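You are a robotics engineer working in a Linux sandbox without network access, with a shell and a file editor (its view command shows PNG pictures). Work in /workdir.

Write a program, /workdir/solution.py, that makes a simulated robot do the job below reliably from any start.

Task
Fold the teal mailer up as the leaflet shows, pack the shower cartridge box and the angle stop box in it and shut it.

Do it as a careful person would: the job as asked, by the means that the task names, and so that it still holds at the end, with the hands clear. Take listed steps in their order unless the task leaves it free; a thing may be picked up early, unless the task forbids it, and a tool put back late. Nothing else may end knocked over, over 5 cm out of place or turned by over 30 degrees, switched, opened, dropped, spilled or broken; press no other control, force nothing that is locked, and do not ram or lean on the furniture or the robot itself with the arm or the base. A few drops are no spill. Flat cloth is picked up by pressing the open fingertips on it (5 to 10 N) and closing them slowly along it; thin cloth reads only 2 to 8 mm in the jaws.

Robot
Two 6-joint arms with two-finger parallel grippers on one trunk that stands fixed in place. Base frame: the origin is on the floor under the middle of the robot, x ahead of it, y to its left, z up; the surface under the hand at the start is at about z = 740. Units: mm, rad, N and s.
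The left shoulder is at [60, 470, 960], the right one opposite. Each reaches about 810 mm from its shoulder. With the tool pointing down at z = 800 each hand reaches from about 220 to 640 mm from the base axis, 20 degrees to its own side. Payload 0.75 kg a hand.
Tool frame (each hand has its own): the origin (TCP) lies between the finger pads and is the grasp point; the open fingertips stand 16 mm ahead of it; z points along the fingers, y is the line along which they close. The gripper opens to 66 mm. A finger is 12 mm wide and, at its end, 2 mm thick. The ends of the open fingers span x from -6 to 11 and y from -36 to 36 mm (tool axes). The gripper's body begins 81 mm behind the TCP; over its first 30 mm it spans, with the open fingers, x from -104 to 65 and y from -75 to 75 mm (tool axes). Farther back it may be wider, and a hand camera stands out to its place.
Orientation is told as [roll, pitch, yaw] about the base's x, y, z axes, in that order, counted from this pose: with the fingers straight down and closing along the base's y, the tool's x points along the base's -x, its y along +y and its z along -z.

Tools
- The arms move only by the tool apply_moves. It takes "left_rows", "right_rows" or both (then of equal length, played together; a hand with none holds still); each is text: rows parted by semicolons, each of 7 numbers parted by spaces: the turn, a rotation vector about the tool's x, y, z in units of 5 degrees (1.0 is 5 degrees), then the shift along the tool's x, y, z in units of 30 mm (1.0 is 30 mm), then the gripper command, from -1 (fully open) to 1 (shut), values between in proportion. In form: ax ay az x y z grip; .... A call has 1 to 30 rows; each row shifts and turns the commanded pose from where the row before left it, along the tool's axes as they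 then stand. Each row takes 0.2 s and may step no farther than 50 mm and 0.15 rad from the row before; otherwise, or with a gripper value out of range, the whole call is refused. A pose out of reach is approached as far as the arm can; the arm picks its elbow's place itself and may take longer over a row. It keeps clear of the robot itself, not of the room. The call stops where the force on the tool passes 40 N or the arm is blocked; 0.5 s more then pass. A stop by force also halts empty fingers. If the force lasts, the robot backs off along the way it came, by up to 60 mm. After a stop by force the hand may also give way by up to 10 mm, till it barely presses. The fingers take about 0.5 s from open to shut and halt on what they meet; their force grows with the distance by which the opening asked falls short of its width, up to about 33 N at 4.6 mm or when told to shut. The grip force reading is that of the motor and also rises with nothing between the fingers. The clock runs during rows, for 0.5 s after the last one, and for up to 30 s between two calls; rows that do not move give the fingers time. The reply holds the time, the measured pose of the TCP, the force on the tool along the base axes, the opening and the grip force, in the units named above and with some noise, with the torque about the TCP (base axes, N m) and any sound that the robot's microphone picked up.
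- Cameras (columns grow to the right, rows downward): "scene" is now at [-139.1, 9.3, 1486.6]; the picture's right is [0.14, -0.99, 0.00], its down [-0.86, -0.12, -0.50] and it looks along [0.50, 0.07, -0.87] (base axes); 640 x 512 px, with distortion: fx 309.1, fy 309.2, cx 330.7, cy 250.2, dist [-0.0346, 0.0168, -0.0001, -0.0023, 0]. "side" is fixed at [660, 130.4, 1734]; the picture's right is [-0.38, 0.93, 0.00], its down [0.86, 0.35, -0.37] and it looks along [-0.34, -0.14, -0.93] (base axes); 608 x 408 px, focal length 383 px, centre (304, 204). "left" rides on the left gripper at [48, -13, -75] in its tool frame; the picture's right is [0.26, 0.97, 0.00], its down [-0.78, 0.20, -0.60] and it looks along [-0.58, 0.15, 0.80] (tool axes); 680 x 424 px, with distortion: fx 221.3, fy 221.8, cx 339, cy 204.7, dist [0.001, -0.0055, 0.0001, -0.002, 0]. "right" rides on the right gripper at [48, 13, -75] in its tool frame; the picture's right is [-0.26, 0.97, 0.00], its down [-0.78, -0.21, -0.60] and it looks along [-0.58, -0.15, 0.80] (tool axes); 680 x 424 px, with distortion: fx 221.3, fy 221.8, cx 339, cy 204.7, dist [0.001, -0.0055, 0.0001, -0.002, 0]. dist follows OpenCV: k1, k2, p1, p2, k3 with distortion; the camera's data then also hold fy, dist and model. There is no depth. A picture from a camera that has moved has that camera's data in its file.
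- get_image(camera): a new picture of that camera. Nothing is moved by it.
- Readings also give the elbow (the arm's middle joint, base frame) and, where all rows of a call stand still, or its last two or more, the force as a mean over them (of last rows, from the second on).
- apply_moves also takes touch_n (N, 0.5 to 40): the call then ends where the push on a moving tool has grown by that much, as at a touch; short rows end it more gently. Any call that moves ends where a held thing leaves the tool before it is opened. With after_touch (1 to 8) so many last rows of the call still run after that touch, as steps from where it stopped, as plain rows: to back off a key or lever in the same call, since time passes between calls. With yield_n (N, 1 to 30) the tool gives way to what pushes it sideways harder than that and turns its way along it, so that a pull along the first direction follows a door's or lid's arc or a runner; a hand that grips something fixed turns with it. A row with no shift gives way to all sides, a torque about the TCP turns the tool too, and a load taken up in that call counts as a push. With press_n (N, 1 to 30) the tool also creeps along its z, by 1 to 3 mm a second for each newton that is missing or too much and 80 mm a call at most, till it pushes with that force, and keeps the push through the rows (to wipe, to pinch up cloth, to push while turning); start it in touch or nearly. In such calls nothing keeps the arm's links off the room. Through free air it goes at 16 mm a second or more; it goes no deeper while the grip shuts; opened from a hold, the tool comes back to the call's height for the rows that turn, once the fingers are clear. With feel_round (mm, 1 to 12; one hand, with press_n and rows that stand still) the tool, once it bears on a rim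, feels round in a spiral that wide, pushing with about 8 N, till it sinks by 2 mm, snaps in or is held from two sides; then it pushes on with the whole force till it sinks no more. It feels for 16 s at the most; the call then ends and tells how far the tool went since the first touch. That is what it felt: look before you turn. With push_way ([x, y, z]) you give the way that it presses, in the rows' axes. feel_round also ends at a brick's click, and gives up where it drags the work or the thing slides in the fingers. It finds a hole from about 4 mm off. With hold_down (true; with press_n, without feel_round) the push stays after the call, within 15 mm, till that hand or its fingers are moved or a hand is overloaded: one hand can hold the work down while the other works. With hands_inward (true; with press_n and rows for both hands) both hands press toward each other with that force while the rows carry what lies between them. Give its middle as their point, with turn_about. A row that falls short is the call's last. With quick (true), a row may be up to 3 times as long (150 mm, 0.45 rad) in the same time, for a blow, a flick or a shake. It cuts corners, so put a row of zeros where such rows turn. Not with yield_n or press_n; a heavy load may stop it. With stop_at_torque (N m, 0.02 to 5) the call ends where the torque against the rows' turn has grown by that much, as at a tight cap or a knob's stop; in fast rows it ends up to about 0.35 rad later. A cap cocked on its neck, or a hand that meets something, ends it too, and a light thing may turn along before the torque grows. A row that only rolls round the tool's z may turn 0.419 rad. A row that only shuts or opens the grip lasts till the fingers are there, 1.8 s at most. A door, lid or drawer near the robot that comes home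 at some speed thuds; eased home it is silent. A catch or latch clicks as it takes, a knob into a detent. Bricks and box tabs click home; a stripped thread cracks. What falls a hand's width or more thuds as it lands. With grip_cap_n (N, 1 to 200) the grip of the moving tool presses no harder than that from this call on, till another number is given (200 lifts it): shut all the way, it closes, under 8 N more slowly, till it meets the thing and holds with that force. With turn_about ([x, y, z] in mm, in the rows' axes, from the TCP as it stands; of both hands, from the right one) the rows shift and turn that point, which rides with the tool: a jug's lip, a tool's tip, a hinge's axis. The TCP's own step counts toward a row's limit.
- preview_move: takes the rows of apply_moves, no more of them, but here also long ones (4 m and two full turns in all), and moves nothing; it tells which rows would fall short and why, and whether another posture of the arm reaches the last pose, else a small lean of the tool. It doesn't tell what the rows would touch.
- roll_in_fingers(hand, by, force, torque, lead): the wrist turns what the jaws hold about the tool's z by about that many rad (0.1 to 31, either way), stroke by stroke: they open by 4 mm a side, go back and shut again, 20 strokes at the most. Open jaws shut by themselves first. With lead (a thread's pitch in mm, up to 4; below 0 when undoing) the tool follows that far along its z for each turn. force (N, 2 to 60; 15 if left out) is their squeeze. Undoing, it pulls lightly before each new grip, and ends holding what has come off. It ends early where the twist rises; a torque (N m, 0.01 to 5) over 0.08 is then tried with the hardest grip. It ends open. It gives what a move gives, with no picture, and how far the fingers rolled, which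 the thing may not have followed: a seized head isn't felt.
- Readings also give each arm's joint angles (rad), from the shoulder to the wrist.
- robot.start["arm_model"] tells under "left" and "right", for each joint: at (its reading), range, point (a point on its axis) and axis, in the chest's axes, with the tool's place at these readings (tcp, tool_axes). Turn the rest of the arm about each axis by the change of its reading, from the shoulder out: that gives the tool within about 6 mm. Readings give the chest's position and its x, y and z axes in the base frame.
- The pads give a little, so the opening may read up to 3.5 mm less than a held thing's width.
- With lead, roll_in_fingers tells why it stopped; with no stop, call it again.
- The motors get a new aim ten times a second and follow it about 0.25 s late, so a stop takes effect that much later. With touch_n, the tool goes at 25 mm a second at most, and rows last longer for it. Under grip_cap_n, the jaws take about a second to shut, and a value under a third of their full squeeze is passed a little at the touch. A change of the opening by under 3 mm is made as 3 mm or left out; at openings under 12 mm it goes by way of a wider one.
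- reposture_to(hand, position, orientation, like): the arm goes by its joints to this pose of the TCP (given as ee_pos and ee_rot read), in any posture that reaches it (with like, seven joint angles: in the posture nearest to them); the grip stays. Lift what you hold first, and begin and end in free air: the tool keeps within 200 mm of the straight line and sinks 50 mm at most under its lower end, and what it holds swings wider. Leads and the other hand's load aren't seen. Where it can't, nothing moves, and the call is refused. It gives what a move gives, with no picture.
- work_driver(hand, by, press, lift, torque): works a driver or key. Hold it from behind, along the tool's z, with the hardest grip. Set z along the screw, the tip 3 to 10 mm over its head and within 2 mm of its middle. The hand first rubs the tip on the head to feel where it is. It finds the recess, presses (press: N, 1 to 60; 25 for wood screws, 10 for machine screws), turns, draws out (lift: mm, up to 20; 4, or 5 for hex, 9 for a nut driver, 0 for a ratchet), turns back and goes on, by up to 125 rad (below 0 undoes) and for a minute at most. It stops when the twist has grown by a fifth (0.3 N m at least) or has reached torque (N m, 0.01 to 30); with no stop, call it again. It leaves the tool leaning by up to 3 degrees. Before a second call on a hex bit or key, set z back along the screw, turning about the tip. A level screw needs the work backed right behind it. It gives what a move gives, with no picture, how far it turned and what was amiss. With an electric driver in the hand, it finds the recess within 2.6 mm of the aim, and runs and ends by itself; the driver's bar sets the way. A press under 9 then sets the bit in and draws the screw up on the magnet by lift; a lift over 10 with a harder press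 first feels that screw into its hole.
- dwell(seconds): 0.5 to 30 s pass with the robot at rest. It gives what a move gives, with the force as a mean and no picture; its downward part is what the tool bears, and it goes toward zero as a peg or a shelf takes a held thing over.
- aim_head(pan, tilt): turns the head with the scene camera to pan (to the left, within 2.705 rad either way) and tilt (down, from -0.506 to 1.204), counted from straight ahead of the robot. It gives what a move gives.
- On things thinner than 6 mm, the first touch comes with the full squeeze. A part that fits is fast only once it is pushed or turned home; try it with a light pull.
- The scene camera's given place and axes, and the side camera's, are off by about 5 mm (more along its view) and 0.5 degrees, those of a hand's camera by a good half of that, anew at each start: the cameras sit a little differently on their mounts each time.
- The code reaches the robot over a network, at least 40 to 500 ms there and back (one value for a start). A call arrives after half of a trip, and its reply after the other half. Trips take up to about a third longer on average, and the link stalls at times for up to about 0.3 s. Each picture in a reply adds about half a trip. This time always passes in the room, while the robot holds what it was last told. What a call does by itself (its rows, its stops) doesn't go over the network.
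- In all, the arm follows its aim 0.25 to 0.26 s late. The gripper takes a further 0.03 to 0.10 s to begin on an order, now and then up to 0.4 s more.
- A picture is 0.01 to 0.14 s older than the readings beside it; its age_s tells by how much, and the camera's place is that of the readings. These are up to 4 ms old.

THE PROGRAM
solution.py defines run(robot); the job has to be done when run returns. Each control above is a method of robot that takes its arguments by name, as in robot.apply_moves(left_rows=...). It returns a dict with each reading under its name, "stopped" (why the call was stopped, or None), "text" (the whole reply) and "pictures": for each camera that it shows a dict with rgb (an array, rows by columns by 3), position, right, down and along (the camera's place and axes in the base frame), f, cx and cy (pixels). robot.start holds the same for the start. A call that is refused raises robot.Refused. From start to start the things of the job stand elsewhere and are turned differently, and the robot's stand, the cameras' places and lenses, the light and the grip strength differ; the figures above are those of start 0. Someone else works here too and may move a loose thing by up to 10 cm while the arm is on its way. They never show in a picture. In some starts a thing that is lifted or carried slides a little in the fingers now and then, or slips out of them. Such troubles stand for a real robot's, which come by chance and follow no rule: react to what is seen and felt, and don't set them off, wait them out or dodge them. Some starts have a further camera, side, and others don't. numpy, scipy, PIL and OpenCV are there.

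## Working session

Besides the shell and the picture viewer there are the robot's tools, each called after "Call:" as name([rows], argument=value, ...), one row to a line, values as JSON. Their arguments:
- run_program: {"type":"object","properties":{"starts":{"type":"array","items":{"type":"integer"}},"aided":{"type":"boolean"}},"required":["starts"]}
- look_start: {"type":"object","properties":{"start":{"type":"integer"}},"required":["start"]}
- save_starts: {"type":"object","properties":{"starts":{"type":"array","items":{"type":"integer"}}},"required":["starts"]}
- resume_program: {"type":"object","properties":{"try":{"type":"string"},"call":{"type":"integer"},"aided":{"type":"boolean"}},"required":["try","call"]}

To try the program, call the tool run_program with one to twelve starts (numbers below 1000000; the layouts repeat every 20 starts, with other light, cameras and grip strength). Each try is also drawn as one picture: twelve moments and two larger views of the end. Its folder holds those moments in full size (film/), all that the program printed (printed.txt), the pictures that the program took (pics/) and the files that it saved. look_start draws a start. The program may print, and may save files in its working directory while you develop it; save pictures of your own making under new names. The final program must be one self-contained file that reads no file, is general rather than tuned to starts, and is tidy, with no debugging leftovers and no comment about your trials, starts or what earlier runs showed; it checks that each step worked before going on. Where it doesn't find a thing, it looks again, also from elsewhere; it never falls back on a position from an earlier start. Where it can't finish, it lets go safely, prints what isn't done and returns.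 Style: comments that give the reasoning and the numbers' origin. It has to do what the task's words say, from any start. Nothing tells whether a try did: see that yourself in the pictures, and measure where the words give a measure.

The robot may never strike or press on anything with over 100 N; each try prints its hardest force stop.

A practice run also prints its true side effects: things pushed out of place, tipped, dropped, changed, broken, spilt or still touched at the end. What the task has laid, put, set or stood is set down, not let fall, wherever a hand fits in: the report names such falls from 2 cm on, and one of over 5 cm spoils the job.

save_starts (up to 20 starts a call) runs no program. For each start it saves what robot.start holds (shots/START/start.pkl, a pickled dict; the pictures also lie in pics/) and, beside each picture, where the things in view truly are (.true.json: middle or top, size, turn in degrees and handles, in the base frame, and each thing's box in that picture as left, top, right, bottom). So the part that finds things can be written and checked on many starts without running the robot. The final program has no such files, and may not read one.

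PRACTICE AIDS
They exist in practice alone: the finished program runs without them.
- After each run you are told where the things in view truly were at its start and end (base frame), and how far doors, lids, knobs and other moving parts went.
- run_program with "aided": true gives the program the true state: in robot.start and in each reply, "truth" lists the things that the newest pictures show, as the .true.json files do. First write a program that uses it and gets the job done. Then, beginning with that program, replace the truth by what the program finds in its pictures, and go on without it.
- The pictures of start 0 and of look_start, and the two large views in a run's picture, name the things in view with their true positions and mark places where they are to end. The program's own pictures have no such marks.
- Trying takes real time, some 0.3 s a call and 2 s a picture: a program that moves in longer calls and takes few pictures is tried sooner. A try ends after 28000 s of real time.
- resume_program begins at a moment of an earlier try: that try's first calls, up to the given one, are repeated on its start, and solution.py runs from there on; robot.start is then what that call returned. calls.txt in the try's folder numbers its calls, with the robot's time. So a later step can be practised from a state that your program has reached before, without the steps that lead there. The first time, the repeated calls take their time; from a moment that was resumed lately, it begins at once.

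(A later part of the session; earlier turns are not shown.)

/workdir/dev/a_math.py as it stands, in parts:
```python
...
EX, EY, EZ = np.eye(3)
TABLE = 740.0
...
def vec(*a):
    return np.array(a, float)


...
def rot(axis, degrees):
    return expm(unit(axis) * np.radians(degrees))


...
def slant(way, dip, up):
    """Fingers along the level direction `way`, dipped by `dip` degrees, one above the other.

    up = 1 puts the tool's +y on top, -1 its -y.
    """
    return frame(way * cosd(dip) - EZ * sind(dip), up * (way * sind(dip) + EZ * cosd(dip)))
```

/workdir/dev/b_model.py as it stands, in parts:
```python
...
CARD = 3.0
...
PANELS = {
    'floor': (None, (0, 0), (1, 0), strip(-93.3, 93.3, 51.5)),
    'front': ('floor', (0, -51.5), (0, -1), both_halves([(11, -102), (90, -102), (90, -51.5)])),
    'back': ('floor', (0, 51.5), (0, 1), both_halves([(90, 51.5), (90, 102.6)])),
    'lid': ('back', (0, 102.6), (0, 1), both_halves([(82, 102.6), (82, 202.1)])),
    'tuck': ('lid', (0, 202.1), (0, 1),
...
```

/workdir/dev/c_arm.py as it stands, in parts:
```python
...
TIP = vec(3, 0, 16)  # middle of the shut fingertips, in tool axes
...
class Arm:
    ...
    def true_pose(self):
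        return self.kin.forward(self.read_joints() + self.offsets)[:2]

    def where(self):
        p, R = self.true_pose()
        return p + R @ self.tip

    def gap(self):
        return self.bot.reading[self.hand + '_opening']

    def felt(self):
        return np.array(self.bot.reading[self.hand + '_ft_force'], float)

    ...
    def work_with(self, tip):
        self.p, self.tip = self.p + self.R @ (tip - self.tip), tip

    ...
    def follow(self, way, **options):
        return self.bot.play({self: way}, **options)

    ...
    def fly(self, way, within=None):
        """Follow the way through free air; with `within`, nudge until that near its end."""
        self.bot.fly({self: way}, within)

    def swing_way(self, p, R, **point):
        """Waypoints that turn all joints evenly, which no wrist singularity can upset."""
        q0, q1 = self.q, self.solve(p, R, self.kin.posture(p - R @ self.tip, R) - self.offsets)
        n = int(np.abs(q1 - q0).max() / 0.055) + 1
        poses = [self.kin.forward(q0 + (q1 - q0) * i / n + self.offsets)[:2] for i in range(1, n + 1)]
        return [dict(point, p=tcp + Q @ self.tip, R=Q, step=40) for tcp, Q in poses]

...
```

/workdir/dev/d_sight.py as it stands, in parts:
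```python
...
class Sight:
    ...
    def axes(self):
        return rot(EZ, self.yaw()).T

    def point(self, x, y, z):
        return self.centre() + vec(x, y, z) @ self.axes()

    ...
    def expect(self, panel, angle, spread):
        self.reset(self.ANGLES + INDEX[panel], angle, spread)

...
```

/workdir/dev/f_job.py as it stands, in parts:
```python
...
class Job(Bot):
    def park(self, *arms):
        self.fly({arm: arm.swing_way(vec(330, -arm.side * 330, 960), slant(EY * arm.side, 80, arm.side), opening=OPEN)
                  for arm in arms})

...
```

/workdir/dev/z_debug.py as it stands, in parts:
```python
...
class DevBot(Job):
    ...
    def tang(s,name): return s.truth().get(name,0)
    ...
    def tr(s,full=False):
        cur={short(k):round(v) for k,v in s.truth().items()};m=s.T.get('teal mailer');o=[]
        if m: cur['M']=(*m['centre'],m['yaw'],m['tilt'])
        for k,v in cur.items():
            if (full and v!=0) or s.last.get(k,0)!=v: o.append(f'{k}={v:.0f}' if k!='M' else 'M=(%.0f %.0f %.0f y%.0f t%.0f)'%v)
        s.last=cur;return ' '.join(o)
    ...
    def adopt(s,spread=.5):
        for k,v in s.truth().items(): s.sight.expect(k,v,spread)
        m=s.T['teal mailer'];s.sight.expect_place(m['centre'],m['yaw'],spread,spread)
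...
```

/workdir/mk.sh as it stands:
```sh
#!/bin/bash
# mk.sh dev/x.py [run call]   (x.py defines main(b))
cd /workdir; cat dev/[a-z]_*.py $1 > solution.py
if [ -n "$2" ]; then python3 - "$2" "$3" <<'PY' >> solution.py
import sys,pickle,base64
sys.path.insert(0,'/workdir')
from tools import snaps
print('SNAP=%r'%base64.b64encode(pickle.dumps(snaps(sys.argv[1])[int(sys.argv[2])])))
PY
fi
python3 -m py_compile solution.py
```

```bash
cd /workdir; cat dev/f_job.py dev/z_debug.py dev/x11.py dev/x8.py
```

```text
# ------------------------------------------------------------------ the job
HUB = vec(0, 45, 0)  # the flat blank fits in a circle of 218 mm about this point of it
# Pairs of spots on small outer flaps, opposite each other.
FAR_SPOTS = [((-182, 0), (182, 0)), ((0, 230), (0, -85)), ((-116, -76), (100, 160)), ((116, -76), (-100, 160))]
TURNING_SPOT = vec(378, -40, TABLE)  # that circle clears the leaflet and both boxes here


SPRING = 18  # degrees by which a crease springs back


class Flap:
    """A row of panels that folds up from the floor at the crease of the first.

    edge: a point of its free edge; out: the way there; lift: the force (N) at that edge
    at which the crease gives; bows: how far the creases farther out bend by then.
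    """

    def __init__(self, crease, last, edge, out, lift, bows):
        self.crease, self.last, self.edge, self.out = crease, last, vec(*edge, 0), vec(*out, 0)
        self.lift, self.bows = lift, bows

    def shape(self, sight, angle):
        """The crease angles when the edge has taken the first crease to `angle`, and the share of `lift`."""
        load = np.clip((angle - sight.angle(self.crease)) / SPRING, 0, 1)
        angles = {name: sight.angle(name) + bow * load for name, bow in self.bows.items()}
        return dict(angles, **{self.crease: angle}), load


class Job(Bot):
    def park(self, *arms):
        self.fly({arm: arm.swing_way(vec(330, -arm.side * 330, 960), slant(EY * arm.side, 80, arm.side), opening=OPEN)
                  for arm in arms})

    def calibrate(self):
        """Show each hand camera the flat blank from several sides, to learn the arm's errors."""
        middle = self.sight.point(0, 45, 0)
        spot = vec(np.clip(middle[0] - 50, 310, 390), np.clip(middle[1], -70, 70), TABLE)
        for arm in self.arms:
            s, seen = arm.side, 0
            arm.work_with(TIP)
            # out to the side, forward, height, turn of the heading, dip, roll about the fingers
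            for out, ahead, height, turn, dip, roll in (
                    (90, -10, 150, 0, 85, 0), (60, 0, 80, -45, 80, -30), (60, 20, 70, 0, 55, -60),
                    (110, 0, 70, 0, 40, 0), (50, 30, 60, 20, 45, 0), (30, 10, 60, 10, 65, 50),
                    (80, 0, 70, -10, 75, 85), (60, -20, 120, 0, 70, 10)):
                R = slant(heading(s * (90 + turn)), dip, s) @ rot(EZ, s * roll)
                try:
                    arm.fly(arm.swing_way(spot + vec(ahead, -s * out, height), R))
                except OutOfReach:
                    continue
                seen += self.sight.look(arm.hand, tries=12, share=0.65)
            self.park(arm)
            if seen < 4:
                raise Trouble(f'the {arm.hand} camera does not make out the blank')

    def touch_down(self, spots, push):
        """Set shut fingertips on the card; spots gives each arm its place and tool axes."""
        for arm in spots:
            arm.work_with(TIP - EY * arm.side * 2)
        self.fly({arm: arm.swing_way(p + 60 * EZ, R, opening=0) for arm, (p, R) in spots.items()})
        self.fly({arm: [dict(p=p + 7 * EZ)] for arm, (p, _) in spots.items()}, within=2)
        self.play({arm: [dict(p=p, force=-2 * EZ, step=4), dict(force=-push * EZ, n=2)] for arm, (p, _) in spots.items()})

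    def lift_off(self, *arms, by=60):
        self.fly({arm: [dict(n=2), dict(p=arm.p + 8 * EZ, step=4), dict(p=arm.p + by * EZ)] for arm in arms})

    def drag_blank(self, place, yaw):
        """Slide and turn the flat blank under the fingertips, which grip it better than the table does."""
        sight = self.sight
        goal = place + rot(EZ, yaw) @ HUB
        for _ in range(4):
            hub, left = sight.point(*HUB), wrap(yaw - sight.yaw())
            if abs(left) < 5 and np.linalg.norm(hub - goal) < 12:
                return
            shift = (goal if abs(left) <= 60 else TURNING_SPOT) - hub
            # One finger only shifts the blank; it takes two, far apart, to turn it.
            if np.linalg.norm(shift) > 60 or abs(left) < 5:
                turn, spots = 0, {self.left if hub[1] > goal[1] else self.right: hub + CARD * EZ}
            else:
                turn = np.clip(left, -60, 60)
                pairs = [[sight.point(*spot, CARD) for spot in pair[::way]] for pair in FAR_SPOTS for way in (1, -1)]
                spots = dict(zip(self.arms, max(pairs, key=lambda p: unit(p[0] - p[1]) @ heading(90 - turn / 2))))

            def carried(p, t):
                return hub + shift * t + rot(EZ, turn * t) @ (p - hub)

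            self.touch_down({arm: (p, slant(EY * arm.side, 60, arm.side)) for arm, p in spots.items()}, 5)
            steps = np.linspace(0, 1, 2 + int(max(np.linalg.norm(shift) / 6, abs(turn) / 2)))
            self.play({arm: [dict(p=carried(p, t), force=-5 * EZ + 3 * unit(carried(p, t + 0.01) - carried(p, t)))
                             for t in steps[1:]] for arm, p in spots.items()})
            self.say('drag', *spots)
            self.lift_off(*spots)
            sight.expect_place(carried(sight.centre(), 0.9), sight.yaw() + turn * 0.9, 12, 6)
            if not sight.look('scene', *(arm.hand for arm in spots), tries=8):
                self.park(*self.arms)
                sight.find_blank()
        raise Trouble('the blank does not follow the fingers')

    def pin(self, arm, x, y, way, dip, push):
        self.touch_down({arm: (self.sight.point(x, y, CARD), slant(way, dip, arm.side))}, push)

    def prise(self, arm, holder, flap, top, thrust, dip=75):
        """Bend a flat flap up by its edge, which is too low to get under: press a pad's rim on it and rise."""
        sight = self.sight
        arm.work_with(TIP - EY * arm.side * 20)
        edge, Q = sight.posed(flap.last, flap.edge, {})
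        arm.fly(arm.swing_way(edge + Q @ flap.out * 12 + 50 * EZ, slant(-Q @ flap.out, dip, arm.side), opening=40))
        sight.loosen(3, 2)
        sight.look('left', 'right')
        edge, Q = sight.posed(flap.last, flap.edge + 0.6 * EZ, {})
        out, edge[2] = rot(EZ, sight.yaw()) @ flap.out, TABLE + 0.6
        arm.fly([dict(p=edge + out * 9 + 5 * EZ, R=slant(-out, dip, arm.side))], within=1.5)
        arm.follow([dict(p=edge + out * 9, force=-3 * EZ, step=2), dict(p=edge, force=-3 * EZ - 3 * out, step=3)])
        self.play({arm: [dict(force=-thrust * out - 2 * EZ, n=2)], holder: [dict(force=holder.force + 0.4 * thrust * out, n=2)]})
        self.say('at', arm, holder)
        way = []
        for angle in np.linspace(sight.angle(flap.crease), top, 9)[1:]:
            angles, load = flap.shape(sight, angle)
            p, Q = sight.posed(flap.last, flap.edge + 0.6 * EZ, angles)
            way.append(dict(p=p, force=Q @ (flap.lift * load * EZ - thrust * flap.out)))
        arm.follow(way)
        self.say('prised', arm, holder)
        # Back down the way it came, so that the flap does not snap back.
        rest = sight.posed(flap.last, flap.edge, {flap.crease: top - SPRING})[0]
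        self.play({arm: [dict(p=rest, force=-2 * Q @ flap.out, n=3), dict(p=rest + 20 * out, force=0 * EZ, n=2)],
                   holder: [dict(force=holder.force[2] * EZ, n=3)]})
        sight.expect(flap.crease, top - SPRING, 8)
        self.say('let go', arm, holder)

    def carry(self, arm, flap, shapes, dip=55, depth=13):
        """Put the lower finger under a raised flap's edge and take it through the (angles, load) given."""
        sight = self.sight
        out = rot(EZ, sight.yaw()) @ flap.out
        ramp = dip - 6  # the pad leans 6 degrees from the tool's axis

        def under(angles, load):
            edge, Q = sight.posed(flap.last, flap.edge, angles)
            slope = np.degrees(np.arctan2((Q @ flap.out)[2], Q @ flap.out @ out)) % 360
            slope = max(ramp, slope if slope < 330 else 0)
            p = edge - depth * (out * cosd(slope) + EZ * sind(slope))
            return dict(p=vec(*p[:2], max(p[2], TABLE + 2)), force=Q @ EZ * flap.lift * load)

        first = under({}, 0)['p']
        arm.work_with(TIP - EY * arm.side * 22.5)
        low = vec(*first[:2], max(first[2] - 12, TABLE + 3))
        arm.fly([dict(p=low + out * 28, R=slant(-out, dip, arm.side), opening=45)], within=2)
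        arm.follow([dict(p=low, step=8)] + [under(*shape) for shape in shapes])
        self.say('carried', arm)

# ================= development only
import pickle, base64
np.set_printoptions(precision=1, suppress=True, linewidth=200)
TN={'front wall':'front','back wall':'back','lid':'lid','tuck flap':'tuck'}
for _e in ('left','right'):
    TN.update({f'{_e} front ear':f'front ear {_e}',f'{_e} back ear':f'back ear {_e}',f'{_e} lid wing':f'wing {_e}',f'{_e} outer wall':f'outer {_e}',f'{_e} wall top':f'rim {_e}',f'{_e} inner wall':f'inner {_e}'})
def short(n): return ''.join(w[0] for w in n.split()) if ' ' in n else n
class DevBot(Job):
    def __init__(s,robot):
        s.n=0;s.T={};s.last={};s.S={};s.mark=None
        if 'SNAP' in globals():
            d=pickle.loads(base64.b64decode(SNAP));s.robot=robot
            s.__dict__.update(d['bot']);s.arms=s.left,s.right=Arm.__new__(Arm),Arm.__new__(Arm);s.sight=Sight.__new__(Sight)
            for o,v in zip((*s.arms,s.sight),d['parts']): o.__dict__.update(v);o.bot=s
            for a in s.arms: k=Kinematics.__new__(Kinematics);k.__dict__.update(a.kin);a.kin=k
        else: super().__init__(robot)
        s.upd(robot.start)
    def snap(s):
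        bot={k:v for k,v in s.__dict__.items() if k not in('robot','arms','left','right','sight')}
        bot['reading']={k:v for k,v in s.reading.items() if k not in('pictures','truth','arm_model')}
        parts=[{k:(v.__dict__ if k=='kin' else v) for k,v in o.__dict__.items() if k!='bot'} for o in (*s.arms,s.sight)]
        with open('state.pkl','ab') as f: pickle.dump(dict(n=s.n,bot=bot,parts=parts),f)
    def upd(s,r):
        for t in r.get('truth') or []: s.T[t['name']]=dict(t,n=s.n)
    def call(s,control,**k):
        s.n+=1;r=super().call(control,**k);s.upd(r)
        if r.get('stopped') or 'short' in r.get('text','') or s.extra(r): print('!!',s.n,control,r.get('stopped') or '',s.extra(r)[:300])
        return r
    def picture(s,camera):
        s.snap();pic=super().picture(camera)
        if 'DRY' not in globals():
            with open('v%03d_%s.pkl'%(s.n,camera),'wb') as f: pickle.dump(dict(pic,rgb=cv2.imencode('.png',np.ascontiguousarray(pic['rgb']))[1]),f)
        return pic
    def play(s,ways,**k):
        if 'DRY' in globals(): s.robot.bot=s
        return super().play(ways,**k)
    def extra(s,r):
        std=('time_s','left_','right_','chest','head pan','right joints','left joints','stopped in','stops so far')
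        return ' | '.join(l for l in r.get('text','').split('\n') if l.strip() and not l.startswith(std)) if 'left_ee_pos' in r else ''
    def tang(s,name): return s.truth().get(name,0)
    def truth(s): return {TN[k[12:]]:t['now'] for k,t in s.T.items() if k[12:] in TN}
    def tr(s,full=False):
        cur={short(k):round(v) for k,v in s.truth().items()};m=s.T.get('teal mailer');o=[]
        if m: cur['M']=(*m['centre'],m['yaw'],m['tilt'])
        for k,v in cur.items():
            if (full and v!=0) or s.last.get(k,0)!=v: o.append(f'{k}={v:.0f}' if k!='M' else 'M=(%.0f %.0f %.0f y%.0f t%.0f)'%v)
        s.last=cur;return ' '.join(o)
    def say(s,tag,*arms):
        Q=s.sight.axes();o=f'#{s.n} {tag}'
        for a in arms:
            p=a.where();o+=f" {a.hand[0]}{Q@(p-s.sight.centre())} e{Q@(p-a.p)} F{np.round(Q@a.felt()).astype(int)}"+(' w%.1f'%a.gap() if 1<a.gap()<64 else '')
        print(o,s.tr());s.snap()
    def debug_fit(s,views,x,hits,share):
        m=s.T.get('teal mailer');t=s.truth();o=''
        if m: o='d(%.1f %.1f %.1f)'%(x[30]-m['centre'][0],x[31]-m['centre'][1],wrap(x[32]-m['yaw']))
        o+=''.join(f' {short(k)}={x[32+INDEX[k]]:.0f}/{v:.0f}' for k,v in t.items() if abs(x[32+INDEX[k]]-v)>2.5)
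        if s.S.get('verbose',1) or share<.6: print(f"   see#{s.n} {''.join(v.camera[0] for v in views)} {hits} {share:.2f} {o}")
        for v in views:
            off,J,uv,_=s.sight.match(v,x,3);im=v.rgb.copy();im[v.usable<.5]//=2
            for p,e in zip(uv,off): cv2.circle(im,tuple(np.round(p).astype(int)),0 if v.camera=='scene' else 1,(255,255,0) if abs(e)<1.5 else (255,0,0),-1)
            cv2.imwrite('o%03d_%s.jpg'%(s.n,v.camera),im[::-1,::-1,::-1] if v.camera!='scene' else im[...,::-1])
    def adopt(s,spread=.5):
        for k,v in s.truth().items(): s.sight.expect(k,v,spread)
        m=s.T['teal mailer'];s.sight.expect_place(m['centre'],m['yaw'],spread,spread)
def run(robot):
    b=DevBot(robot)
    try: main(b)
    except Trouble as e: print('TROUBLE',e)
    finally: b.snap();print('END',b.n,b.tr(True))
def main(b):
    S=b.sight;L,R=b.arms
    b.S['verbose']=0
    X,Y,Z=S.axes()
    F=Flap('front','front',(-35,-102),(0,-1),4,{})
    def shove(a,h,fl,dip,skew,down,T,H=0):
        b.adopt()
        for k in ('front','back','lid','tuck'): S.expect(k,0,1)
        e,Q=S.posed(fl.last,fl.edge,{});out=Q@fl.out
        Rt=slant(-out,dip,a.side);tip=TIP-EY*a.side*22.5
        if skew:
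            sg=np.sign(np.cross(Z,out)@Rt[:,0])   # +x corner lies toward Z x out
            Rt=rot(Z,skew)@rot(out,-3*np.sign(skew))@Rt
            c=max((6*EX,-6*EX),key=lambda c:-(Rt@c)@out);tip=tip+c
            assert (Rt@c)[2]<0
        a.work_with(tip);a0=b.tang(fl.last)
        a.fly([dict(p=e+out*9+5*EZ,R=Rt,opening=45)],within=1.5)
        a.follow([dict(p=e+out*9,force=-down*EZ,step=2),dict(p=e,force=-down*EZ-.7*down*out,step=3)])
        b.play({a:[dict(force=-(T+(0 if H else .6*down))*out-down*EZ,n=2)]+([dict(p=e+H*EZ,force=-T*out,n=2)] if H else [{}]),h:[dict(force=h.force[2]*EZ+.4*T*out,n=2)]})
        d=a.where()-e;o=f'd{dip} s{skew} down{down} T{T} H{H}: was {a0:.1f} in{-d@out:.1f} z{d[2]:.1f} a{b.tang(fl.last):.1f} F{S.axes()@a.felt()}'
        b.play({a:[dict(force=0*EZ,n=2),dict(p=e+out*10+EZ*(H+2),n=3)],h:[dict(force=h.force[2]*EZ)]})
        print(o,'->%.1f'%b.tang(fl.last))
    b.pin(L,-35,-5,-Y,45,12)
    R.work_with(TIP-EY*22.5);R.fly(R.swing_way(S.point(-35,-115,30),slant(Y,60,1),opening=45))
    shove(R,L,F,60,15,10,5);shove(R,L,F,68,15,10,5)
    for dip,skew in ((50,0),(50,15),(57,0),(57,15),(64,0),(64,15),(71,15),(43,15)):
        if b.tang('front')<.65: shove(R,L,F,78,0,4,6,6)
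        shove(R,L,F,dip,skew,5,5)
    b.lift_off(L)
def main(b):
    S=b.sight;L,R=b.arms
    b.S['verbose']=1
    X,Y,Z=S.axes()
    F=Flap('front','front',(-35,-102),(0,-1),4,{})
    B=Flap('back','tuck',(-20,247),(0,1),1.1,{'lid':15,'tuck':4})
    if b.n<=96:
        b.pin(L,-35,-33,-Y,45,12)
        b.prise(R,L,F,42,8)
        S.loosen(2,1);S.look('right','left')
        b.lift_off(L,by=15);b.pin(L,-35,0,-Y,42,10)
        S.loosen(2,1);S.look('right','left')
        b.carry(R,F,[F.shape(S,a) for a in np.linspace(S.angle('front'),104,13)[1:]])
        b.say('L',L)
        R.fly([dict(p=R.p-Y*25,step=8),dict(p=R.p-Y*50+Z*50)]);b.lift_off(L)
        S.expect('front',86,8);S.loosen(3,2);S.look('right','left','scene');b.say('front')
    X,Y,Z=S.axes()
    L.fly([dict(p=S.point(-20,250,70))])
    b.pin(R,-20,15,Y,60,9)
    b.prise(L,R,B,38,5)
    S.loosen(2,1);S.expect('lid',0,4);S.look('right','left')
    b.carry(L,B,[B.shape(S,a) for a in np.linspace(S.angle('back'),88,13)[1:]]);b.say('R',R)
    L.fly([dict(p=L.p+Y*70,step=12),dict(p=L.p+Y*130)]);b.say('off',L,R)
    b.lift_off(R)
    S.expect('back',70,8);S.expect('lid',0,5);S.loosen(3,2);S.look('right','left','scene');b.say('back')
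```

```bash
cd /workdir; cat dry.py; cat tools.py
```

```text
"""dry.py START [-v]: runs solution.py on an ideal robot; reports reach and clearances"""
import sys,os,io,contextlib,traceback,base64
sys.path.insert(0,'/workdir')
from tools import *
os.makedirs('/tmp/dry',exist_ok=True);os.chdir('/workdir')
sn=int(sys.argv[1]);st=start(sn);st['truth']=list(truth(sn).values())
G={'DRY':True};exec(compile(open('solution.py').read(),'solution.py','exec'),G);os.chdir('/tmp/dry')
if os.path.exists('state.pkl'): os.remove('state.pkl')
from scipy.spatial.transform import Rotation as Rot
R0=np.diag([-1.,1,-1])
def hull(w):
    o=[]
    for s in(-1,1):
        for z,r in((12,3),(2,5),(-12,8),(-28,11),(-46,14),(-66,16)): o.append((3,s*(w/2+r),z,r))
    for y in(-57,-28,0,28,57): o.append((0,y,-98,20))
    o+=[(-45,0,-112,22),(-80,0,-112,26),(35,0,-88,14),(48,0,-80,18),(0,0,-130,32),(0,0,-165,30),(0,0,-200,34)]
    return np.array(o,float)
def paneldist(c,R,t,poly):
    q=(c-t)@R;P=np.array(poly,np.float32)
    d=np.array([-cv2.pointPolygonTest(P,(float(a),float(b)),True) for a,b in q[:,:2]]).clip(0)
    return np.hypot(d,(np.abs(q[:,2]-1.5)-1.5).clip(0))
def update(self,views,**k): return True
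def find(self):
    m=self.bot.T['teal mailer'];self.expect_place(m['centre'],m['yaw'],1,1);return True
G['Sight'].update=update;G['Sight'].find_blank=find;G['Sight'].view=lambda s,c:s.bot.picture(c)
class Mock:
    class Refused(Exception): pass
    def __init__(s):
        s.start=st;s.r={k:v for k,v in st.items() if k not in('pictures','truth')};s.a={};s.n=0;d=None
        if 'SNAP' in G:
            d=pickle.loads(base64.b64decode(G['SNAP']));s.r=dict(d['bot']['reading']);s.start=s.r;s.n=d['n']
        for i,h in enumerate(('left','right')):
            s.a[h]=dict(p=np.array(s.r[h+'_ee_pos']),R=Rot.from_euler('xyz',s.r[h+'_ee_rot']).as_matrix()@R0,w=s.r[h+'_opening'],k=G['Kinematics'](st,h),q=np.array(s.r[h+'_joint angles'])[G['JOINTS']])
            if d: s.a[h].update(p=d['parts'][i]['sent'][0],R=d['parts'][i]['sent'][1])
            s.a[h]['qm']=s.a[h]['q'].copy()
    def apply_moves(s,**k):
        s.n+=1
        rows={h:[list(map(float,r.split())) for r in k[h+'_rows'].split(';')] for h in s.a if h+'_rows' in k}
        n=len(next(iter(rows.values())));worst={};PR,Pt,_,_=s.bot.sight.panels()
        def note(k,v): worst[k]=min(worst.get(k,1e9),v)
        for i in range(n):
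            C={}
            for h,a in s.a.items():
                arm=s.bot.arm(h)
                if h in rows:
                    r=np.array(rows[h][i])
                    if np.linalg.norm(r[:3])*np.radians(5)>.15 or np.linalg.norm(r[3:6])*30>50: print('REFUSED',s.n,r,file=sys.stderr)
                    a['p']=a['p']+a['R']@r[3:6]*30;a['R']=a['R']@G['expm'](np.radians(r[:3]*5));a['w']=33*(1-r[6])
                    q,e=a['k'].inverse(a['p'],a['R'],a['q'])
                    a['q']=q;q=q-arm.lag[:,0];a['qm']=np.clip(a['qm'],q-arm.lag[:,1],q+arm.lag[:,1])
                    if i==n-1 and arm.force.any(): a['qm']=arm.q.copy()
                a['m']=a['k'].forward(a['qm'])[:2]
                p,R,_,pt=a['k'].forward(a['qm']+arm.offsets);H=hull(a['w'])
                low=min((p+R@[0,y*a['w']/2,16])[2] for y in(-1,1));p=p+[0,0,max(0,740-low)]
                c=p+H[:,:3]@R.T
                link=np.array([pt[2]+(pt[4]-pt[2])*t for t in np.linspace(0,.9,7)])
                C[h]=(np.r_[c,link],np.r_[H[:,3],[35]*7])
                if h in rows:
                    c,r=C[h];big=r>15
                    note(h+' table',(c[big,2]-r[big]-740).min()+6)
                    note(h+' deck',(np.hypot(np.maximum(c[:,0]-172,0),np.maximum(c[:,2]-835,0))-r).min())
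                    note(h+' leaflet',(600+np.maximum(c[:,2]-740,0)*.3-c[:,0]-r).min())
                    note(h+' wrist',abs(np.degrees(a['q'][4])))
                    for nm,Q,t in zip(G['PANELS'],PR,Pt): note(h+' '+nm,(paneldist(c[big],Q,t,G['PANELS'][nm][3])-r[big]).min()+6)
            note('hands',(np.linalg.norm(C['left'][0][:,None]-C['right'][0],axis=2)-C['left'][1][:,None]-C['right'][1]).min())
        bad={k:int(v) for k,v in worst.items() if v<12}
        if bad: print('   ** CLOSE',s.n,[f.name+':%d'%f.lineno for f in traceback.extract_stack() if f.filename=='solution.py' and f.name not in('run','call','play','fly','follow','go')][-2:],bad,file=sys.stderr)
        s.r=dict(s.r,text='',stopped=None)
        for h,a in s.a.items():
            q=np.zeros(7);q[G['JOINTS']]=a['qm']
            s.r.update({h+'_ee_pos':a['m'][0],h+'_ee_rot':Rot.from_matrix(a['m'][1]@R0).as_euler('xyz'),h+'_opening':a['w'],h+'_joint angles':q})
        return s.r
    def dwell(s,**k): s.n+=1;return s.r
    def aim_head(s,**k): s.n+=1;return s.r
    def get_image(s,camera): s.n+=1;return dict(pictures={camera:st['pictures'].get(camera)})
out=io.StringIO()
try:
    with contextlib.redirect_stdout(out if '-v' not in sys.argv else sys.stdout): G['run'](Mock())
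    print('dry ok',[l for l in out.getvalue().split('\n') if l.startswith(('TROUBLE','END'))])
except Exception: print(out.getvalue()[-400:]);print(traceback.format_exc()[-900:])
import json,glob,pickle,numpy as np
def truth(s):
    out={}
    for f in glob.glob(f'/workdir/shots/{s}/pics/*.true.json'):
        for t in json.load(open(f))['things']: out[t['name']]=t
    return out
import cv2
def start(s): return pickle.load(open(f'/workdir/shots/{s}/start.pkl','rb'))
def ray(c,uv):
    uv=np.array(uv,float).reshape(-1,1,2)
    K=np.array([[c['f'],0,c['cx']],[0,c.get('fy',c['f']),c['cy']],[0,0,1]])
    n=cv2.undistortPoints(uv,K,np.array(c.get('dist',[0]*5),float)).reshape(-1,2)
    d=n[:,:1]*np.array(c['right'])+n[:,1:]*np.array(c['down'])+np.array(c['along'])
    return d/np.linalg.norm(d,axis=1,keepdims=True)
def onz(c,uv,z=740):
    d=ray(c,uv); p=np.array(c['position'])
    return p+d*((z-p[2])/d[:,2:])
def proj(c,P):
    P=np.array(P,float).reshape(-1,3)-np.array(c['position'])
    Q=np.c_[P@np.array(c['right']),P@np.array(c['down']),P@np.array(c['along'])]
    K=np.array([[c['f'],0,c['cx']],[0,c.get('fy',c['f']),c['cy']],[0,0,1]])
    return cv2.projectPoints(Q,np.zeros(3),np.zeros(3),K,np.array(c.get('dist',[0]*5),float))[0].reshape(-1,2)
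def tri(cs,uvs):
    A=np.zeros((3,3));b=np.zeros(3)
    for c,uv in zip(cs,uvs):
        d=ray(c,uv)[0];M=np.eye(3)-np.outer(d,d);A+=M;b+=M@np.array(c['position'])
    return np.linalg.solve(A,b)
def top(c,rgb=None,z=742,x=(100,850),y=(-550,550),s=1.0):
    rgb=c['rgb'] if rgb is None else rgb
    X,Y=np.meshgrid(np.arange(x[1],x[0],-s),np.arange(y[1],y[0],-s),indexing='ij')
    uv=proj(c,np.c_[X.ravel(),Y.ravel(),np.full(X.size,z)]).reshape(X.shape+(2,)).astype(np.float32)
    return cv2.remap(rgb,uv[...,0],uv[...,1],cv2.INTER_CUBIC)
def snaps(run):
    f=open(glob.glob(f'/workdir/runs/{run}*/state.pkl')[0],'rb');o={}
    while True:
        try: d=pickle.load(f)
        except EOFError: return o
        o[d['n']]=d
def scat(panels,cols,w=330,h=200,fn='/workdir/pics/s.png'):
    rows=(len(panels)+cols-1)//cols;im=np.full((rows*h,cols*w,3),255,np.uint8)
    for k,(t,x,y) in enumerate(panels):
        x,y=np.array(x,float),np.array(y,float);ox,oy=(k%cols)*w,(k//cols)*h
        x0,x1,y0,y1=x.min(),x.max()+1e-9,y.min(),y.max()+1e-9
        f=lambda a,b:(int(ox+10+(a-x0)/(x1-x0)*(w-20)),int(oy+h-10-(b-y0)/(y1-y0)*(h-35)))
        cv2.rectangle(im,f(x0,y0),f(x1,y1),(180,180,180))
        if x0<0<x1: cv2.line(im,f(0,y0),f(0,y1),(180,180,180))
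        if y0<0<y1: cv2.line(im,f(x0,0),f(x1,0),(180,180,180))
        for a,b in zip(x,y): cv2.circle(im,f(a,b),2,(200,0,0),-1)
        cv2.putText(im,f'{t} x{x0:.3g}..{x1:.3g} y{y0:.3g}..{y1:.3g}',(ox+5,oy+15),0,.38,(0,0,0))
    cv2.imwrite(fn,im)
from PIL import Image
def load(fn):
    fn=fn.replace('.png','').replace('.json','')
    c=json.load(open(fn+'.json'));c['rgb']=np.array(Image.open(fn+'.png').convert('RGB'));return c
```

View /workdir/start0/pics/000_scene.png

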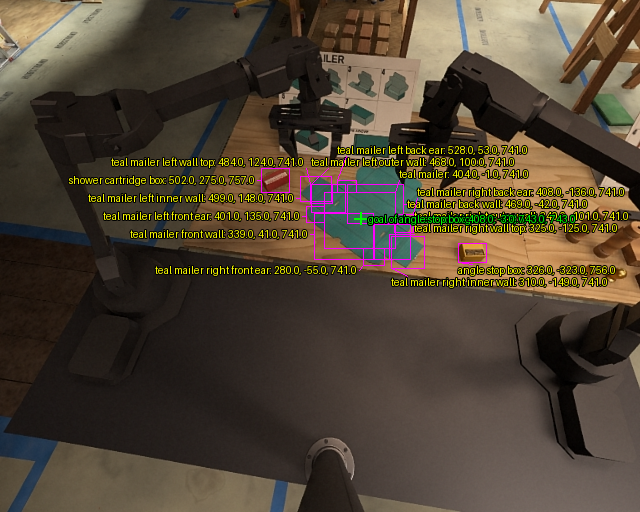

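```bash
cd /workdir; cat runs/017_start6/printed.txt | cut -c1-220 | head -40; cat dev/x3.py; ls -l --time-style=full-iso runs/*/printed.txt | awk '{print $6,$7,$9}' | tail -14; tail -3 runs/025_start6/calls.txt | cut -c1-200
```

```text
   see#149 r 213 0.96 d(-0.8 -1.7 -0.7)
#153 down r[ 66.3 -42.7   3.5] e[1.3 0.3 0.5] F[ 1  1 22] M=(386 -31 741 y-128 t0)
92.05707540009062
#154 shut r[ 66.2 -39.2   3.7] e[1.2 3.8 0.7] F[ 2  1 22] w58.8 
8.5
#155 tilt r[ 66.6 -36.8   1.8] e[ 1.6  8.8 -1.1] F[-3  3 12] w44.9 M=(386 -30 742 y-128 t0)
#156 tilt r[ 66.4 -37.1  -0.1] e[ 1.4  8.5 -3. ] F[ 4  4 18] w44.2 
#157 tilt r[ 66.7 -38.2  -1.8] e[ 1.7  7.4 -4.8] F[ 5  3 16] w43.5 
#158 open r[ 65.3 -44.5   5. ] e[0.3 1.1 2.1] F[ 8  1 24] w63.2 
#159 off r[ 63.7 -44.   49. ] e[-1.3  1.6 -3.9] F[-6  1 -4] back=-1 front=1 M=(389 -30 787 y-129 t3)
   see#160 r 0 0.00 d(-2.8 -2.7 0.3)
END 160 back=-1 front=1 M=(388 -30 787 y-129 t4)
def main(b):
    S=b.sight;L,R=b.arms
    if b.n==0:
        b.S['verbose']=0
        b.park(*b.arms);S.find_blank();b.calibrate();b.say('cal')
        b.S['verbose']=1
        b.drag_blank(vec(380,-10,TABLE),200)
        b.park(L);b.say('parked')
    b.pinch_up_front(R)
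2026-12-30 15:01:15.953396026 runs/013_start5/printed.txt
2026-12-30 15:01:07.245657445 runs/013_start6/printed.txt
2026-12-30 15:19:05.961936652 runs/014_start5/printed.txt
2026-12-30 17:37:41.434240576 runs/015_start6/printed.txt
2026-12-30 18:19:45.074341947 runs/016_start6/printed.txt
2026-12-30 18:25:39.842345780 runs/017_start6/printed.txt
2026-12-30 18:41:58.004623158 runs/018_start6/printed.txt
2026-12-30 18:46:51.854392271 runs/019_start6/printed.txt
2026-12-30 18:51:07.229595892 runs/020_start6/printed.txt
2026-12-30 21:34:00.602758813 runs/021_start6/printed.txt
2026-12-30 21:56:57.194809127 runs/022_start6/printed.txt
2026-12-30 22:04:07.663302064 runs/023_start6/printed.txt
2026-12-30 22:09:59.917286008 runs/024_start6/printed.txt
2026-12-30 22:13:02.651247746 runs/025_start6/printed.txt
152 245.8 s apply_moves
153 247.5 s apply_moves
154 249.5 s apply_moves
```

```bash
cd /workdir; cat runs/021_start6/printed.txt | cut -c1-220 | head -50;  cat runs/025_start6/printed.txt | cut -c1-220 | head -30
```

```text
#107 shut78 F9 l[ -1.1 243.2   0.6] e[-1.1 -3.8  0.2] F[ 0  8 -2] r[-3.2 17.9  2.3] e[-0.8 -0.1 -0.7] F[-3 -6 16] M=(393 -83 741 y-4 t0)
#108   up l[ -8.7 221.7  63.2] e[ -8.7 -15.7   1.8] F[ 0  0 -3] lid=1 tuck=1 M=(393 -84 741 y-4 t0)
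#108   held 0.0 l[ -8.7 221.7  63.2] e[ -8.7 -15.7   1.8] F[ 0  0 -3] 
#116 open80 F9 l[  1.5 241.    0.5] e[ 1.5 -6.   0.2] F[2 7 0] w41.1 r[-3.  18.8  2.9] e[-0.3  0.8 -0.1] F[-1 -5 12] M=(393 -85 741 y-4 t0)
#117   up l[ -1.3 229.8  59.8] e[-1.3 -7.5 -1.6] F[ 3  4 -3] w40.8 lid=11 tuck=3 back=11 M=(393 -86 741 y-4 t0)
#125   held 16.2 l[ -1.7 227.7  63.2] e[-1.7 -9.6  1.8] F[ 2  6 -1] w40.8 lid=12 tuck=4
#132 open55 F9 l[ -7.1 233.8   2.7] e[ -7.1 -13.2   1.6] F[ 0  2 -1] w40.1 r[-2.8 21.9  2.6] e[-0.2  0.8 -0.4] F[-1 -4 12] lid=2 tuck=1 back=2 M=(393 -86 741 y-3 t0)
#133   up l[-12.1 224.7  59.9] e[-12.1 -12.7  -1.5] F[ 0  1 -5] w40.1 lid=10 tuck=2 back=13
#141   held 16.2 l[-11.1 222.8  63.4] e[-11.1 -14.5   2. ] F[ 0  1 -2] w40.1 lid=11 tuck=3
#148 open80 F5 l[ -0.7 243.5   0.4] e[-0.7 -3.5  0.1] F[0 4 0] w40.5 r[-2.8 21.7  2.7] e[-0.2  0.7 -0.3] F[ 0 -5 14] lid=1 tuck=1 back=0
#149   up l[ -1.4 233.9  59.4] e[-1.4 -3.5 -2. ] F[ 2  2 -4] w40.5 lid=10 tuck=2 back=11
#157   held 16.2 l[ -1.5 231.8  62.9] e[-1.5 -5.5  1.5] F[ 1  2 -2] w40.5 lid=11 tuck=3
#163 side88 F9 l[  1.2 243.9   0.4] e[ 1.2 -3.1  0.3] F[ 2  9 -1] w40.1 r[-2.4 21.2  2.8] e[ 0.2  0.2 -0.2] F[-3 -7 13] lid=1 tuck=1 back=0 M=(393 -87 741 y-3 t0)
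#164   up l[  0.4 231.3  62.4] e[ 0.4 -6.   1. ] F[ 4  5 -4] w39.8 lid=11 tuck=3 back=11
#172   held 16.3 l[ -0.2 229.8  66.2] e[-0.2 -7.6  4.8] F[2 5 0] w39.8 lid=12 tuck=4
#181 open80 F13 l[ -1.4 231.7   2.5] e[ -1.4 -15.3   2.2] F[-1  7 -3] w41.1 r[-2.  24.5  3.1] e[0.6 2.5 0.1] F[-1 -4  7] lid=1 tuck=1 back=1 M=(393 -99 741 y-3 t0)
#182   up l[ -8.7 215.1  63.4] e[ -8.7 -22.2   2. ] F[ 1  3 -4] w40.5 lid=10 tuck=3 back=12 M=(393 -104 741 y-2 t0)
#190   held 16.3 l[ -8.5 213.2  67.7] e[ -8.5 -24.2   6.3] F[ 1  3 -2] w40.5 lid=12
END 192 lid=0 tuck=1 back=0 M=(393 -103 741 y-2 t0)
d60 s15 down10 T5 H0: was 0.0 in-0.2 z1.9 a-0.0 F[ -5.2 -16.5  14.7] ->0.0
d68 s15 down10 T5 H0: was 0.0 in-1.0 z1.4 a-0.0 F[ -2.6 -14.6  10.3] ->0.0
d78 s0 down4 T6 H6: was 0.0 in-0.8 z3.2 a2.1 F[ 1.9 -6.4 -5. ] ->1.2
d50 s0 down5 T5 H0: was 1.2 in-0.6 z2.3 a1.1 F[-1.6 -8.8  2.7] ->1.1
d50 s15 down5 T5 H0: was 1.1 in-0.4 z2.2 a1.1 F[ -1.4 -10.7   7. ] ->1.1
d57 s0 down5 T5 H0: was 1.1 in0.2 z2.2 a1.1 F[ -0.8 -11.2   6.7] ->1.0
d57 s15 down5 T5 H0: was 1.0 in-1.1 z2.2 a1.0 F[ -2.4 -11.8   7.9] ->1.1
d64 s0 down5 T5 H0: was 1.1 in0.2 z2.0 a0.9 F[ -3.  -11.5   7.2] ->0.9
d64 s15 down5 T5 H0: was 0.9 in-0.8 z1.7 a0.9 F[ -1.9 -11.1   4.8] ->0.9
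d71 s15 down5 T5 H0: was 0.9 in-0.7 z1.4 a0.8 F[ -1.1 -11.6   6. ] ->0.8
d43 s15 down5 T5 H0: was 0.8 in-1.0 z2.4 a0.8 F[ -2.1 -11.3   8.3] ->0.8
END 154 front=1 M=(394 -84 742 y-3 t0)
```

```bash
cd /workdir; cat > dev/x12.py <<'E'
def main(b):
    S=b.sight;L,R=b.arms
    b.S['verbose']=0
    def pinch(a,panel,edge,out,cap,press,h0,lifts,span=57):
        b.adopt()
        for k in PANELS:
            if k!='floor': S.expect(k,0,1)
        e=S.point(*edge,0);out=vec(*out,0)@S.axes();ax=np.cross(out,EZ)
        def Rt(h): return rot(ax,np.degrees(np.arcsin((h-CARD)/span)))@slant(-out,90,a.side)
        a.work_with(TIP+EY*a.side*span/2)
        p=e-out*span+CARD*EZ
        a.fly(a.swing_way(p+out*3+25*EZ,Rt(h0),opening=span+6))
        a.fly([dict(p=p+out*3+6*EZ)],within=1.2)
        a.follow([dict(p=p+out*3,force=-2*EZ,step=3),dict(force=-press*EZ,n=2)])
        o=f'{panel} cap{cap} N{press} h0 {h0}: z{a.where()[2]-TABLE:.1f} F{a.felt()[2]:.0f}'
        a.follow([dict(p=p,opening=0,n=6)],grip_cap_n=cap)
        o+=f' w{a.gap():.1f} g{b.reading[a.hand+"_finger_force"]:.1f} |'
        for h in lifts:
            a.follow([dict(R=Rt(h),n=2)])
            P,Q=a.true_pose();z=(P+Q@(TIP-EY*a.side*a.gap()/2))[2]-TABLE
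            o+=f' {h}({z:.1f}):{b.tang(panel):.1f} w{a.gap():.0f}'
            if a.gap()<span-14: break
        a.follow([dict(force=-2*EZ,n=2),dict(opening=span+6,n=3)],grip_cap_n=200)
        a.fly([dict(p=a.p+25*EZ,step=8)])
        print(o,'->%.1f'%b.tang(panel),b.tr())
    b.park(L)
    for cap,press,h0 in ((5,9,.3),(5,9,-1),(7,11,0),(3.5,7,0)):
        pinch(R,'front',(-40,-102),(0,-1),cap,press,h0,(3,5,7,10,14,20))
    pinch(R,'front ear left',(-136.2,-71),(-1,0),5,9,0,(3,6,10,15,20,26,32))
    pinch(R,'front ear right',(136.2,-71),(1,0),3.5,7,0,(3,6,10,15,20,26,32))
E
./mk.sh dev/x12.py 020 96 && python3 dry.py 6
```

```text
dry ok ['END 142 M=(392 -84 742 y-4 t0)']
```

Call:
resume_program(try="020_start6", call=96, aided=true)

```text
start 6: the program ran to its end; ended at 264 s after 67 calls; force stops 0; side effects: none; picture: runs/026_start6/film.png
truly, at the start (base frame, mm): teal mailer middle [391.0, -81.0, 741.0], turned -11.0 degrees; shower cartridge box middle [489.0, 262.0, 757.0], turned -20.0 degrees; teal mailer inside top [392.0, -77.0, 743.0], turned -11.0 degrees; angle stop box middle [365.0, -397.0, 756.0], turned -121.0 degrees; teal mailer left lid wing middle [322.0, 89.0, 741.0], turned to 0.0 degrees (shut 90.0, open 0.0); teal mailer lid middle [420.0, 69.0, 741.0], turned to -0.0 degrees (shut 90.0, open 0.0); teal mailer left back ear middle [295.0, 15.0, 741.0], turned to 0.0 degrees (shut 90.0, open 0.0); teal mailer tuck flap middle [434.0, 139.0, 741.0], turned to -0.0 degrees (shut 90.0, open 0.0); teal mailer back wall middle [406.0, -5.0, 741.0], turned to -0.0 degrees (shut 90.0, open 0.0); teal mailer left outer wall middle [274.0, -58.0, 741.0], turned to -0.0 degrees (shut 90.0, open 0.0); teal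 mailer left wall top middle [246.0, -53.0, 741.0], turned to -0.0 degrees (shut 90.0, open 0.0); teal mailer right lid wing middle [519.0, 51.0, 741.0], turned to 0.0 degrees (shut 90.0, open 0.0); teal mailer left inner wall middle [219.0, -48.0, 741.0], turned to -0.0 degrees (shut 90.0, open 0.0); teal mailer right back ear middle [516.0, -27.0, 741.0], turned to 0.0 degrees (shut 90.0, open 0.0); teal mailer left front ear middle [267.0, -134.0, 741.0], turned to -0.0 degrees (shut 90.0, open 0.0); teal mailer front wall middle [377.0, -156.0, 741.0], turned to 0.0 degrees (shut 90.0, open 0.0)
truly, at the end (base frame, mm): teal mailer middle [419.0, -29.0, 742.0], turned -6.0 degrees; shower cartridge box middle [489.0, 262.0, 757.0], turned -20.0 degrees; teal mailer inside top [420.0, -25.0, 743.0], turned -6.0 degrees; angle stop box middle [365.0, -397.0, 756.0], turned -121.0 degrees; teal mailer left front ear middle [301.0, -92.0, 749.0], turned to 16.6 degrees (shut 90.0, open 0.0); teal mailer left outer wall middle [301.0, -16.0, 742.0], turned to 0.6 degrees (shut 90.0, open 0.0); teal mailer left wall top middle [272.0, -13.0, 742.0], turned to -0.0 degrees (shut 90.0, open 0.0); teal mailer left inner wall middle [244.0, -11.0, 743.0], turned to -0.0 degrees (shut 90.0, open 0.0); teal mailer front wall middle [411.0, -105.0, 743.0], turned to 3.5 degrees (shut 90.0, open 0.0); teal mailer left back ear middle [315.0, 58.0, 742.0], turned to 0.0 degrees (shut 90.0, open 0.0); teal mailer back wall middle [427.0, 48.0, 742.0], turned to -0.7 degrees (shut 90.0, open 0.0); teal mailer right front ear middle [523.0, -115.0, 743.0], turned to 0.2 degrees (shut 90.0, open 0.0); teal mailer left lid wing middle [335.0, 134.0, 742.0], turned to 0.0 degrees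 (shut 90.0, open 0.0); teal mailer right outer wall middle [537.0, -41.0, 742.0], turned to 0.0 degrees (shut 90.0, open 0.0); teal mailer lid middle [435.0, 123.0, 742.0], turned to -0.0 degrees (shut 90.0, open 0.0); teal mailer right back ear middle [538.0, 35.0, 742.0], turned to 0.0 degrees (shut 90.0, open 0.0)
truly, parts that move: teal mailer left lid wing turns from 90 (shut) to 0 (open) degrees: 0 at the start, 0 to 0 on the way, 0 at the end; teal mailer lid turns from 90 (shut) to 0 (open) degrees: -0 at the start, -0.1 to 0.1 on the way, -0 at the end; teal mailer left back ear turns from 90 (shut) to 0 (open) degrees: 0 at the start, 0 to 0 on the way, 0 at the end; teal mailer tuck flap turns from 90 (shut) to 0 (open) degrees: -0 at the start, -0 to -0 on the way, 0 at the end; teal mailer back wall turns from 90 (shut) to 0 (open) degrees: -0 at the start, -0.8 to -0 on the way, -0.7 at the end; teal mailer left outer wall turns from 90 (shut) to 0 (open) degrees: -0 at the start, -0 to 0.7 on the way, 0.6 at the end; teal mailer left wall top turns from 90 (shut) to 0 (open) degrees: -0 at the start, -0 to -0 on the way, -0 at the end; teal mailer right lid wing turns from 90 (shut) to 0 (open) degrees: 0 at the start, 0 to 0 on the way, 0 at the end
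front cap5 N9 h0 0.3: z3.4 F16 w57.5 g7.1 | 3(3.6):3.5 w57 5(6.0):6.0 w57 7(8.1):8.2 w57 10(10.9):11.5 w57 14(12.0):0.1 w43 ->0.1 M=(393 -84 741 y-3 t0)
!! 120 apply_moves stopped in row 2 (right hand): the held thing left the tool; the commanded pose is now the measured one 
front cap5 N9 h0 -1: z4.3 F18 w53.7 g4.4 | 3(4.0):0.9 w49 5(4.3):0.0 w21 ->0.0 M=(398 -71 742 y-4 t0)
front cap7 N11 h0 0: z3.7 F18 w53.7 g7.6 | 3(3.9):3.5 w54 5(5.6):5.6 w54 7(7.4):7.6 w53 10(10.5):10.8 w53 14(14.1):15.0 w53 20(19.9):21.3 w53 ->3.5 front=4 M=(402 -51 742 y-4 t0)
front cap3.5 N7 h0 0: z4.0 F14 w53.7 g12.8 | 3(3.7):6.8 w54 5(5.7):9.1 w54 7(7.4):11.0 w53 10(10.5):14.2 w53 14(14.3):17.3 w53 20(14.8):5.0 w36 ->3.5 M=(408 -31 742 y-7 t0)
front ear left cap5 N9 h0 0: z3.4 F14 w58.8 g12.3 | 3(3.4):3.6 w59 6(6.7):7.8 w58 10(10.8):12.9 w58 15(15.8):19.0 w58 20(21.1):26.0 w57 26(26.8):33.5 w56 32(32.3):42.0 w55 ->16.6 back=-1 ol=1 fel=17 M=(419 -29 742 y-6 t0)
TROUBLE the right hand cannot reach [ 493. -108.  768.]
END 163 back=-1 ol=1 fel=17 front=4 M=(419 -29 742 y-6 t0)
```

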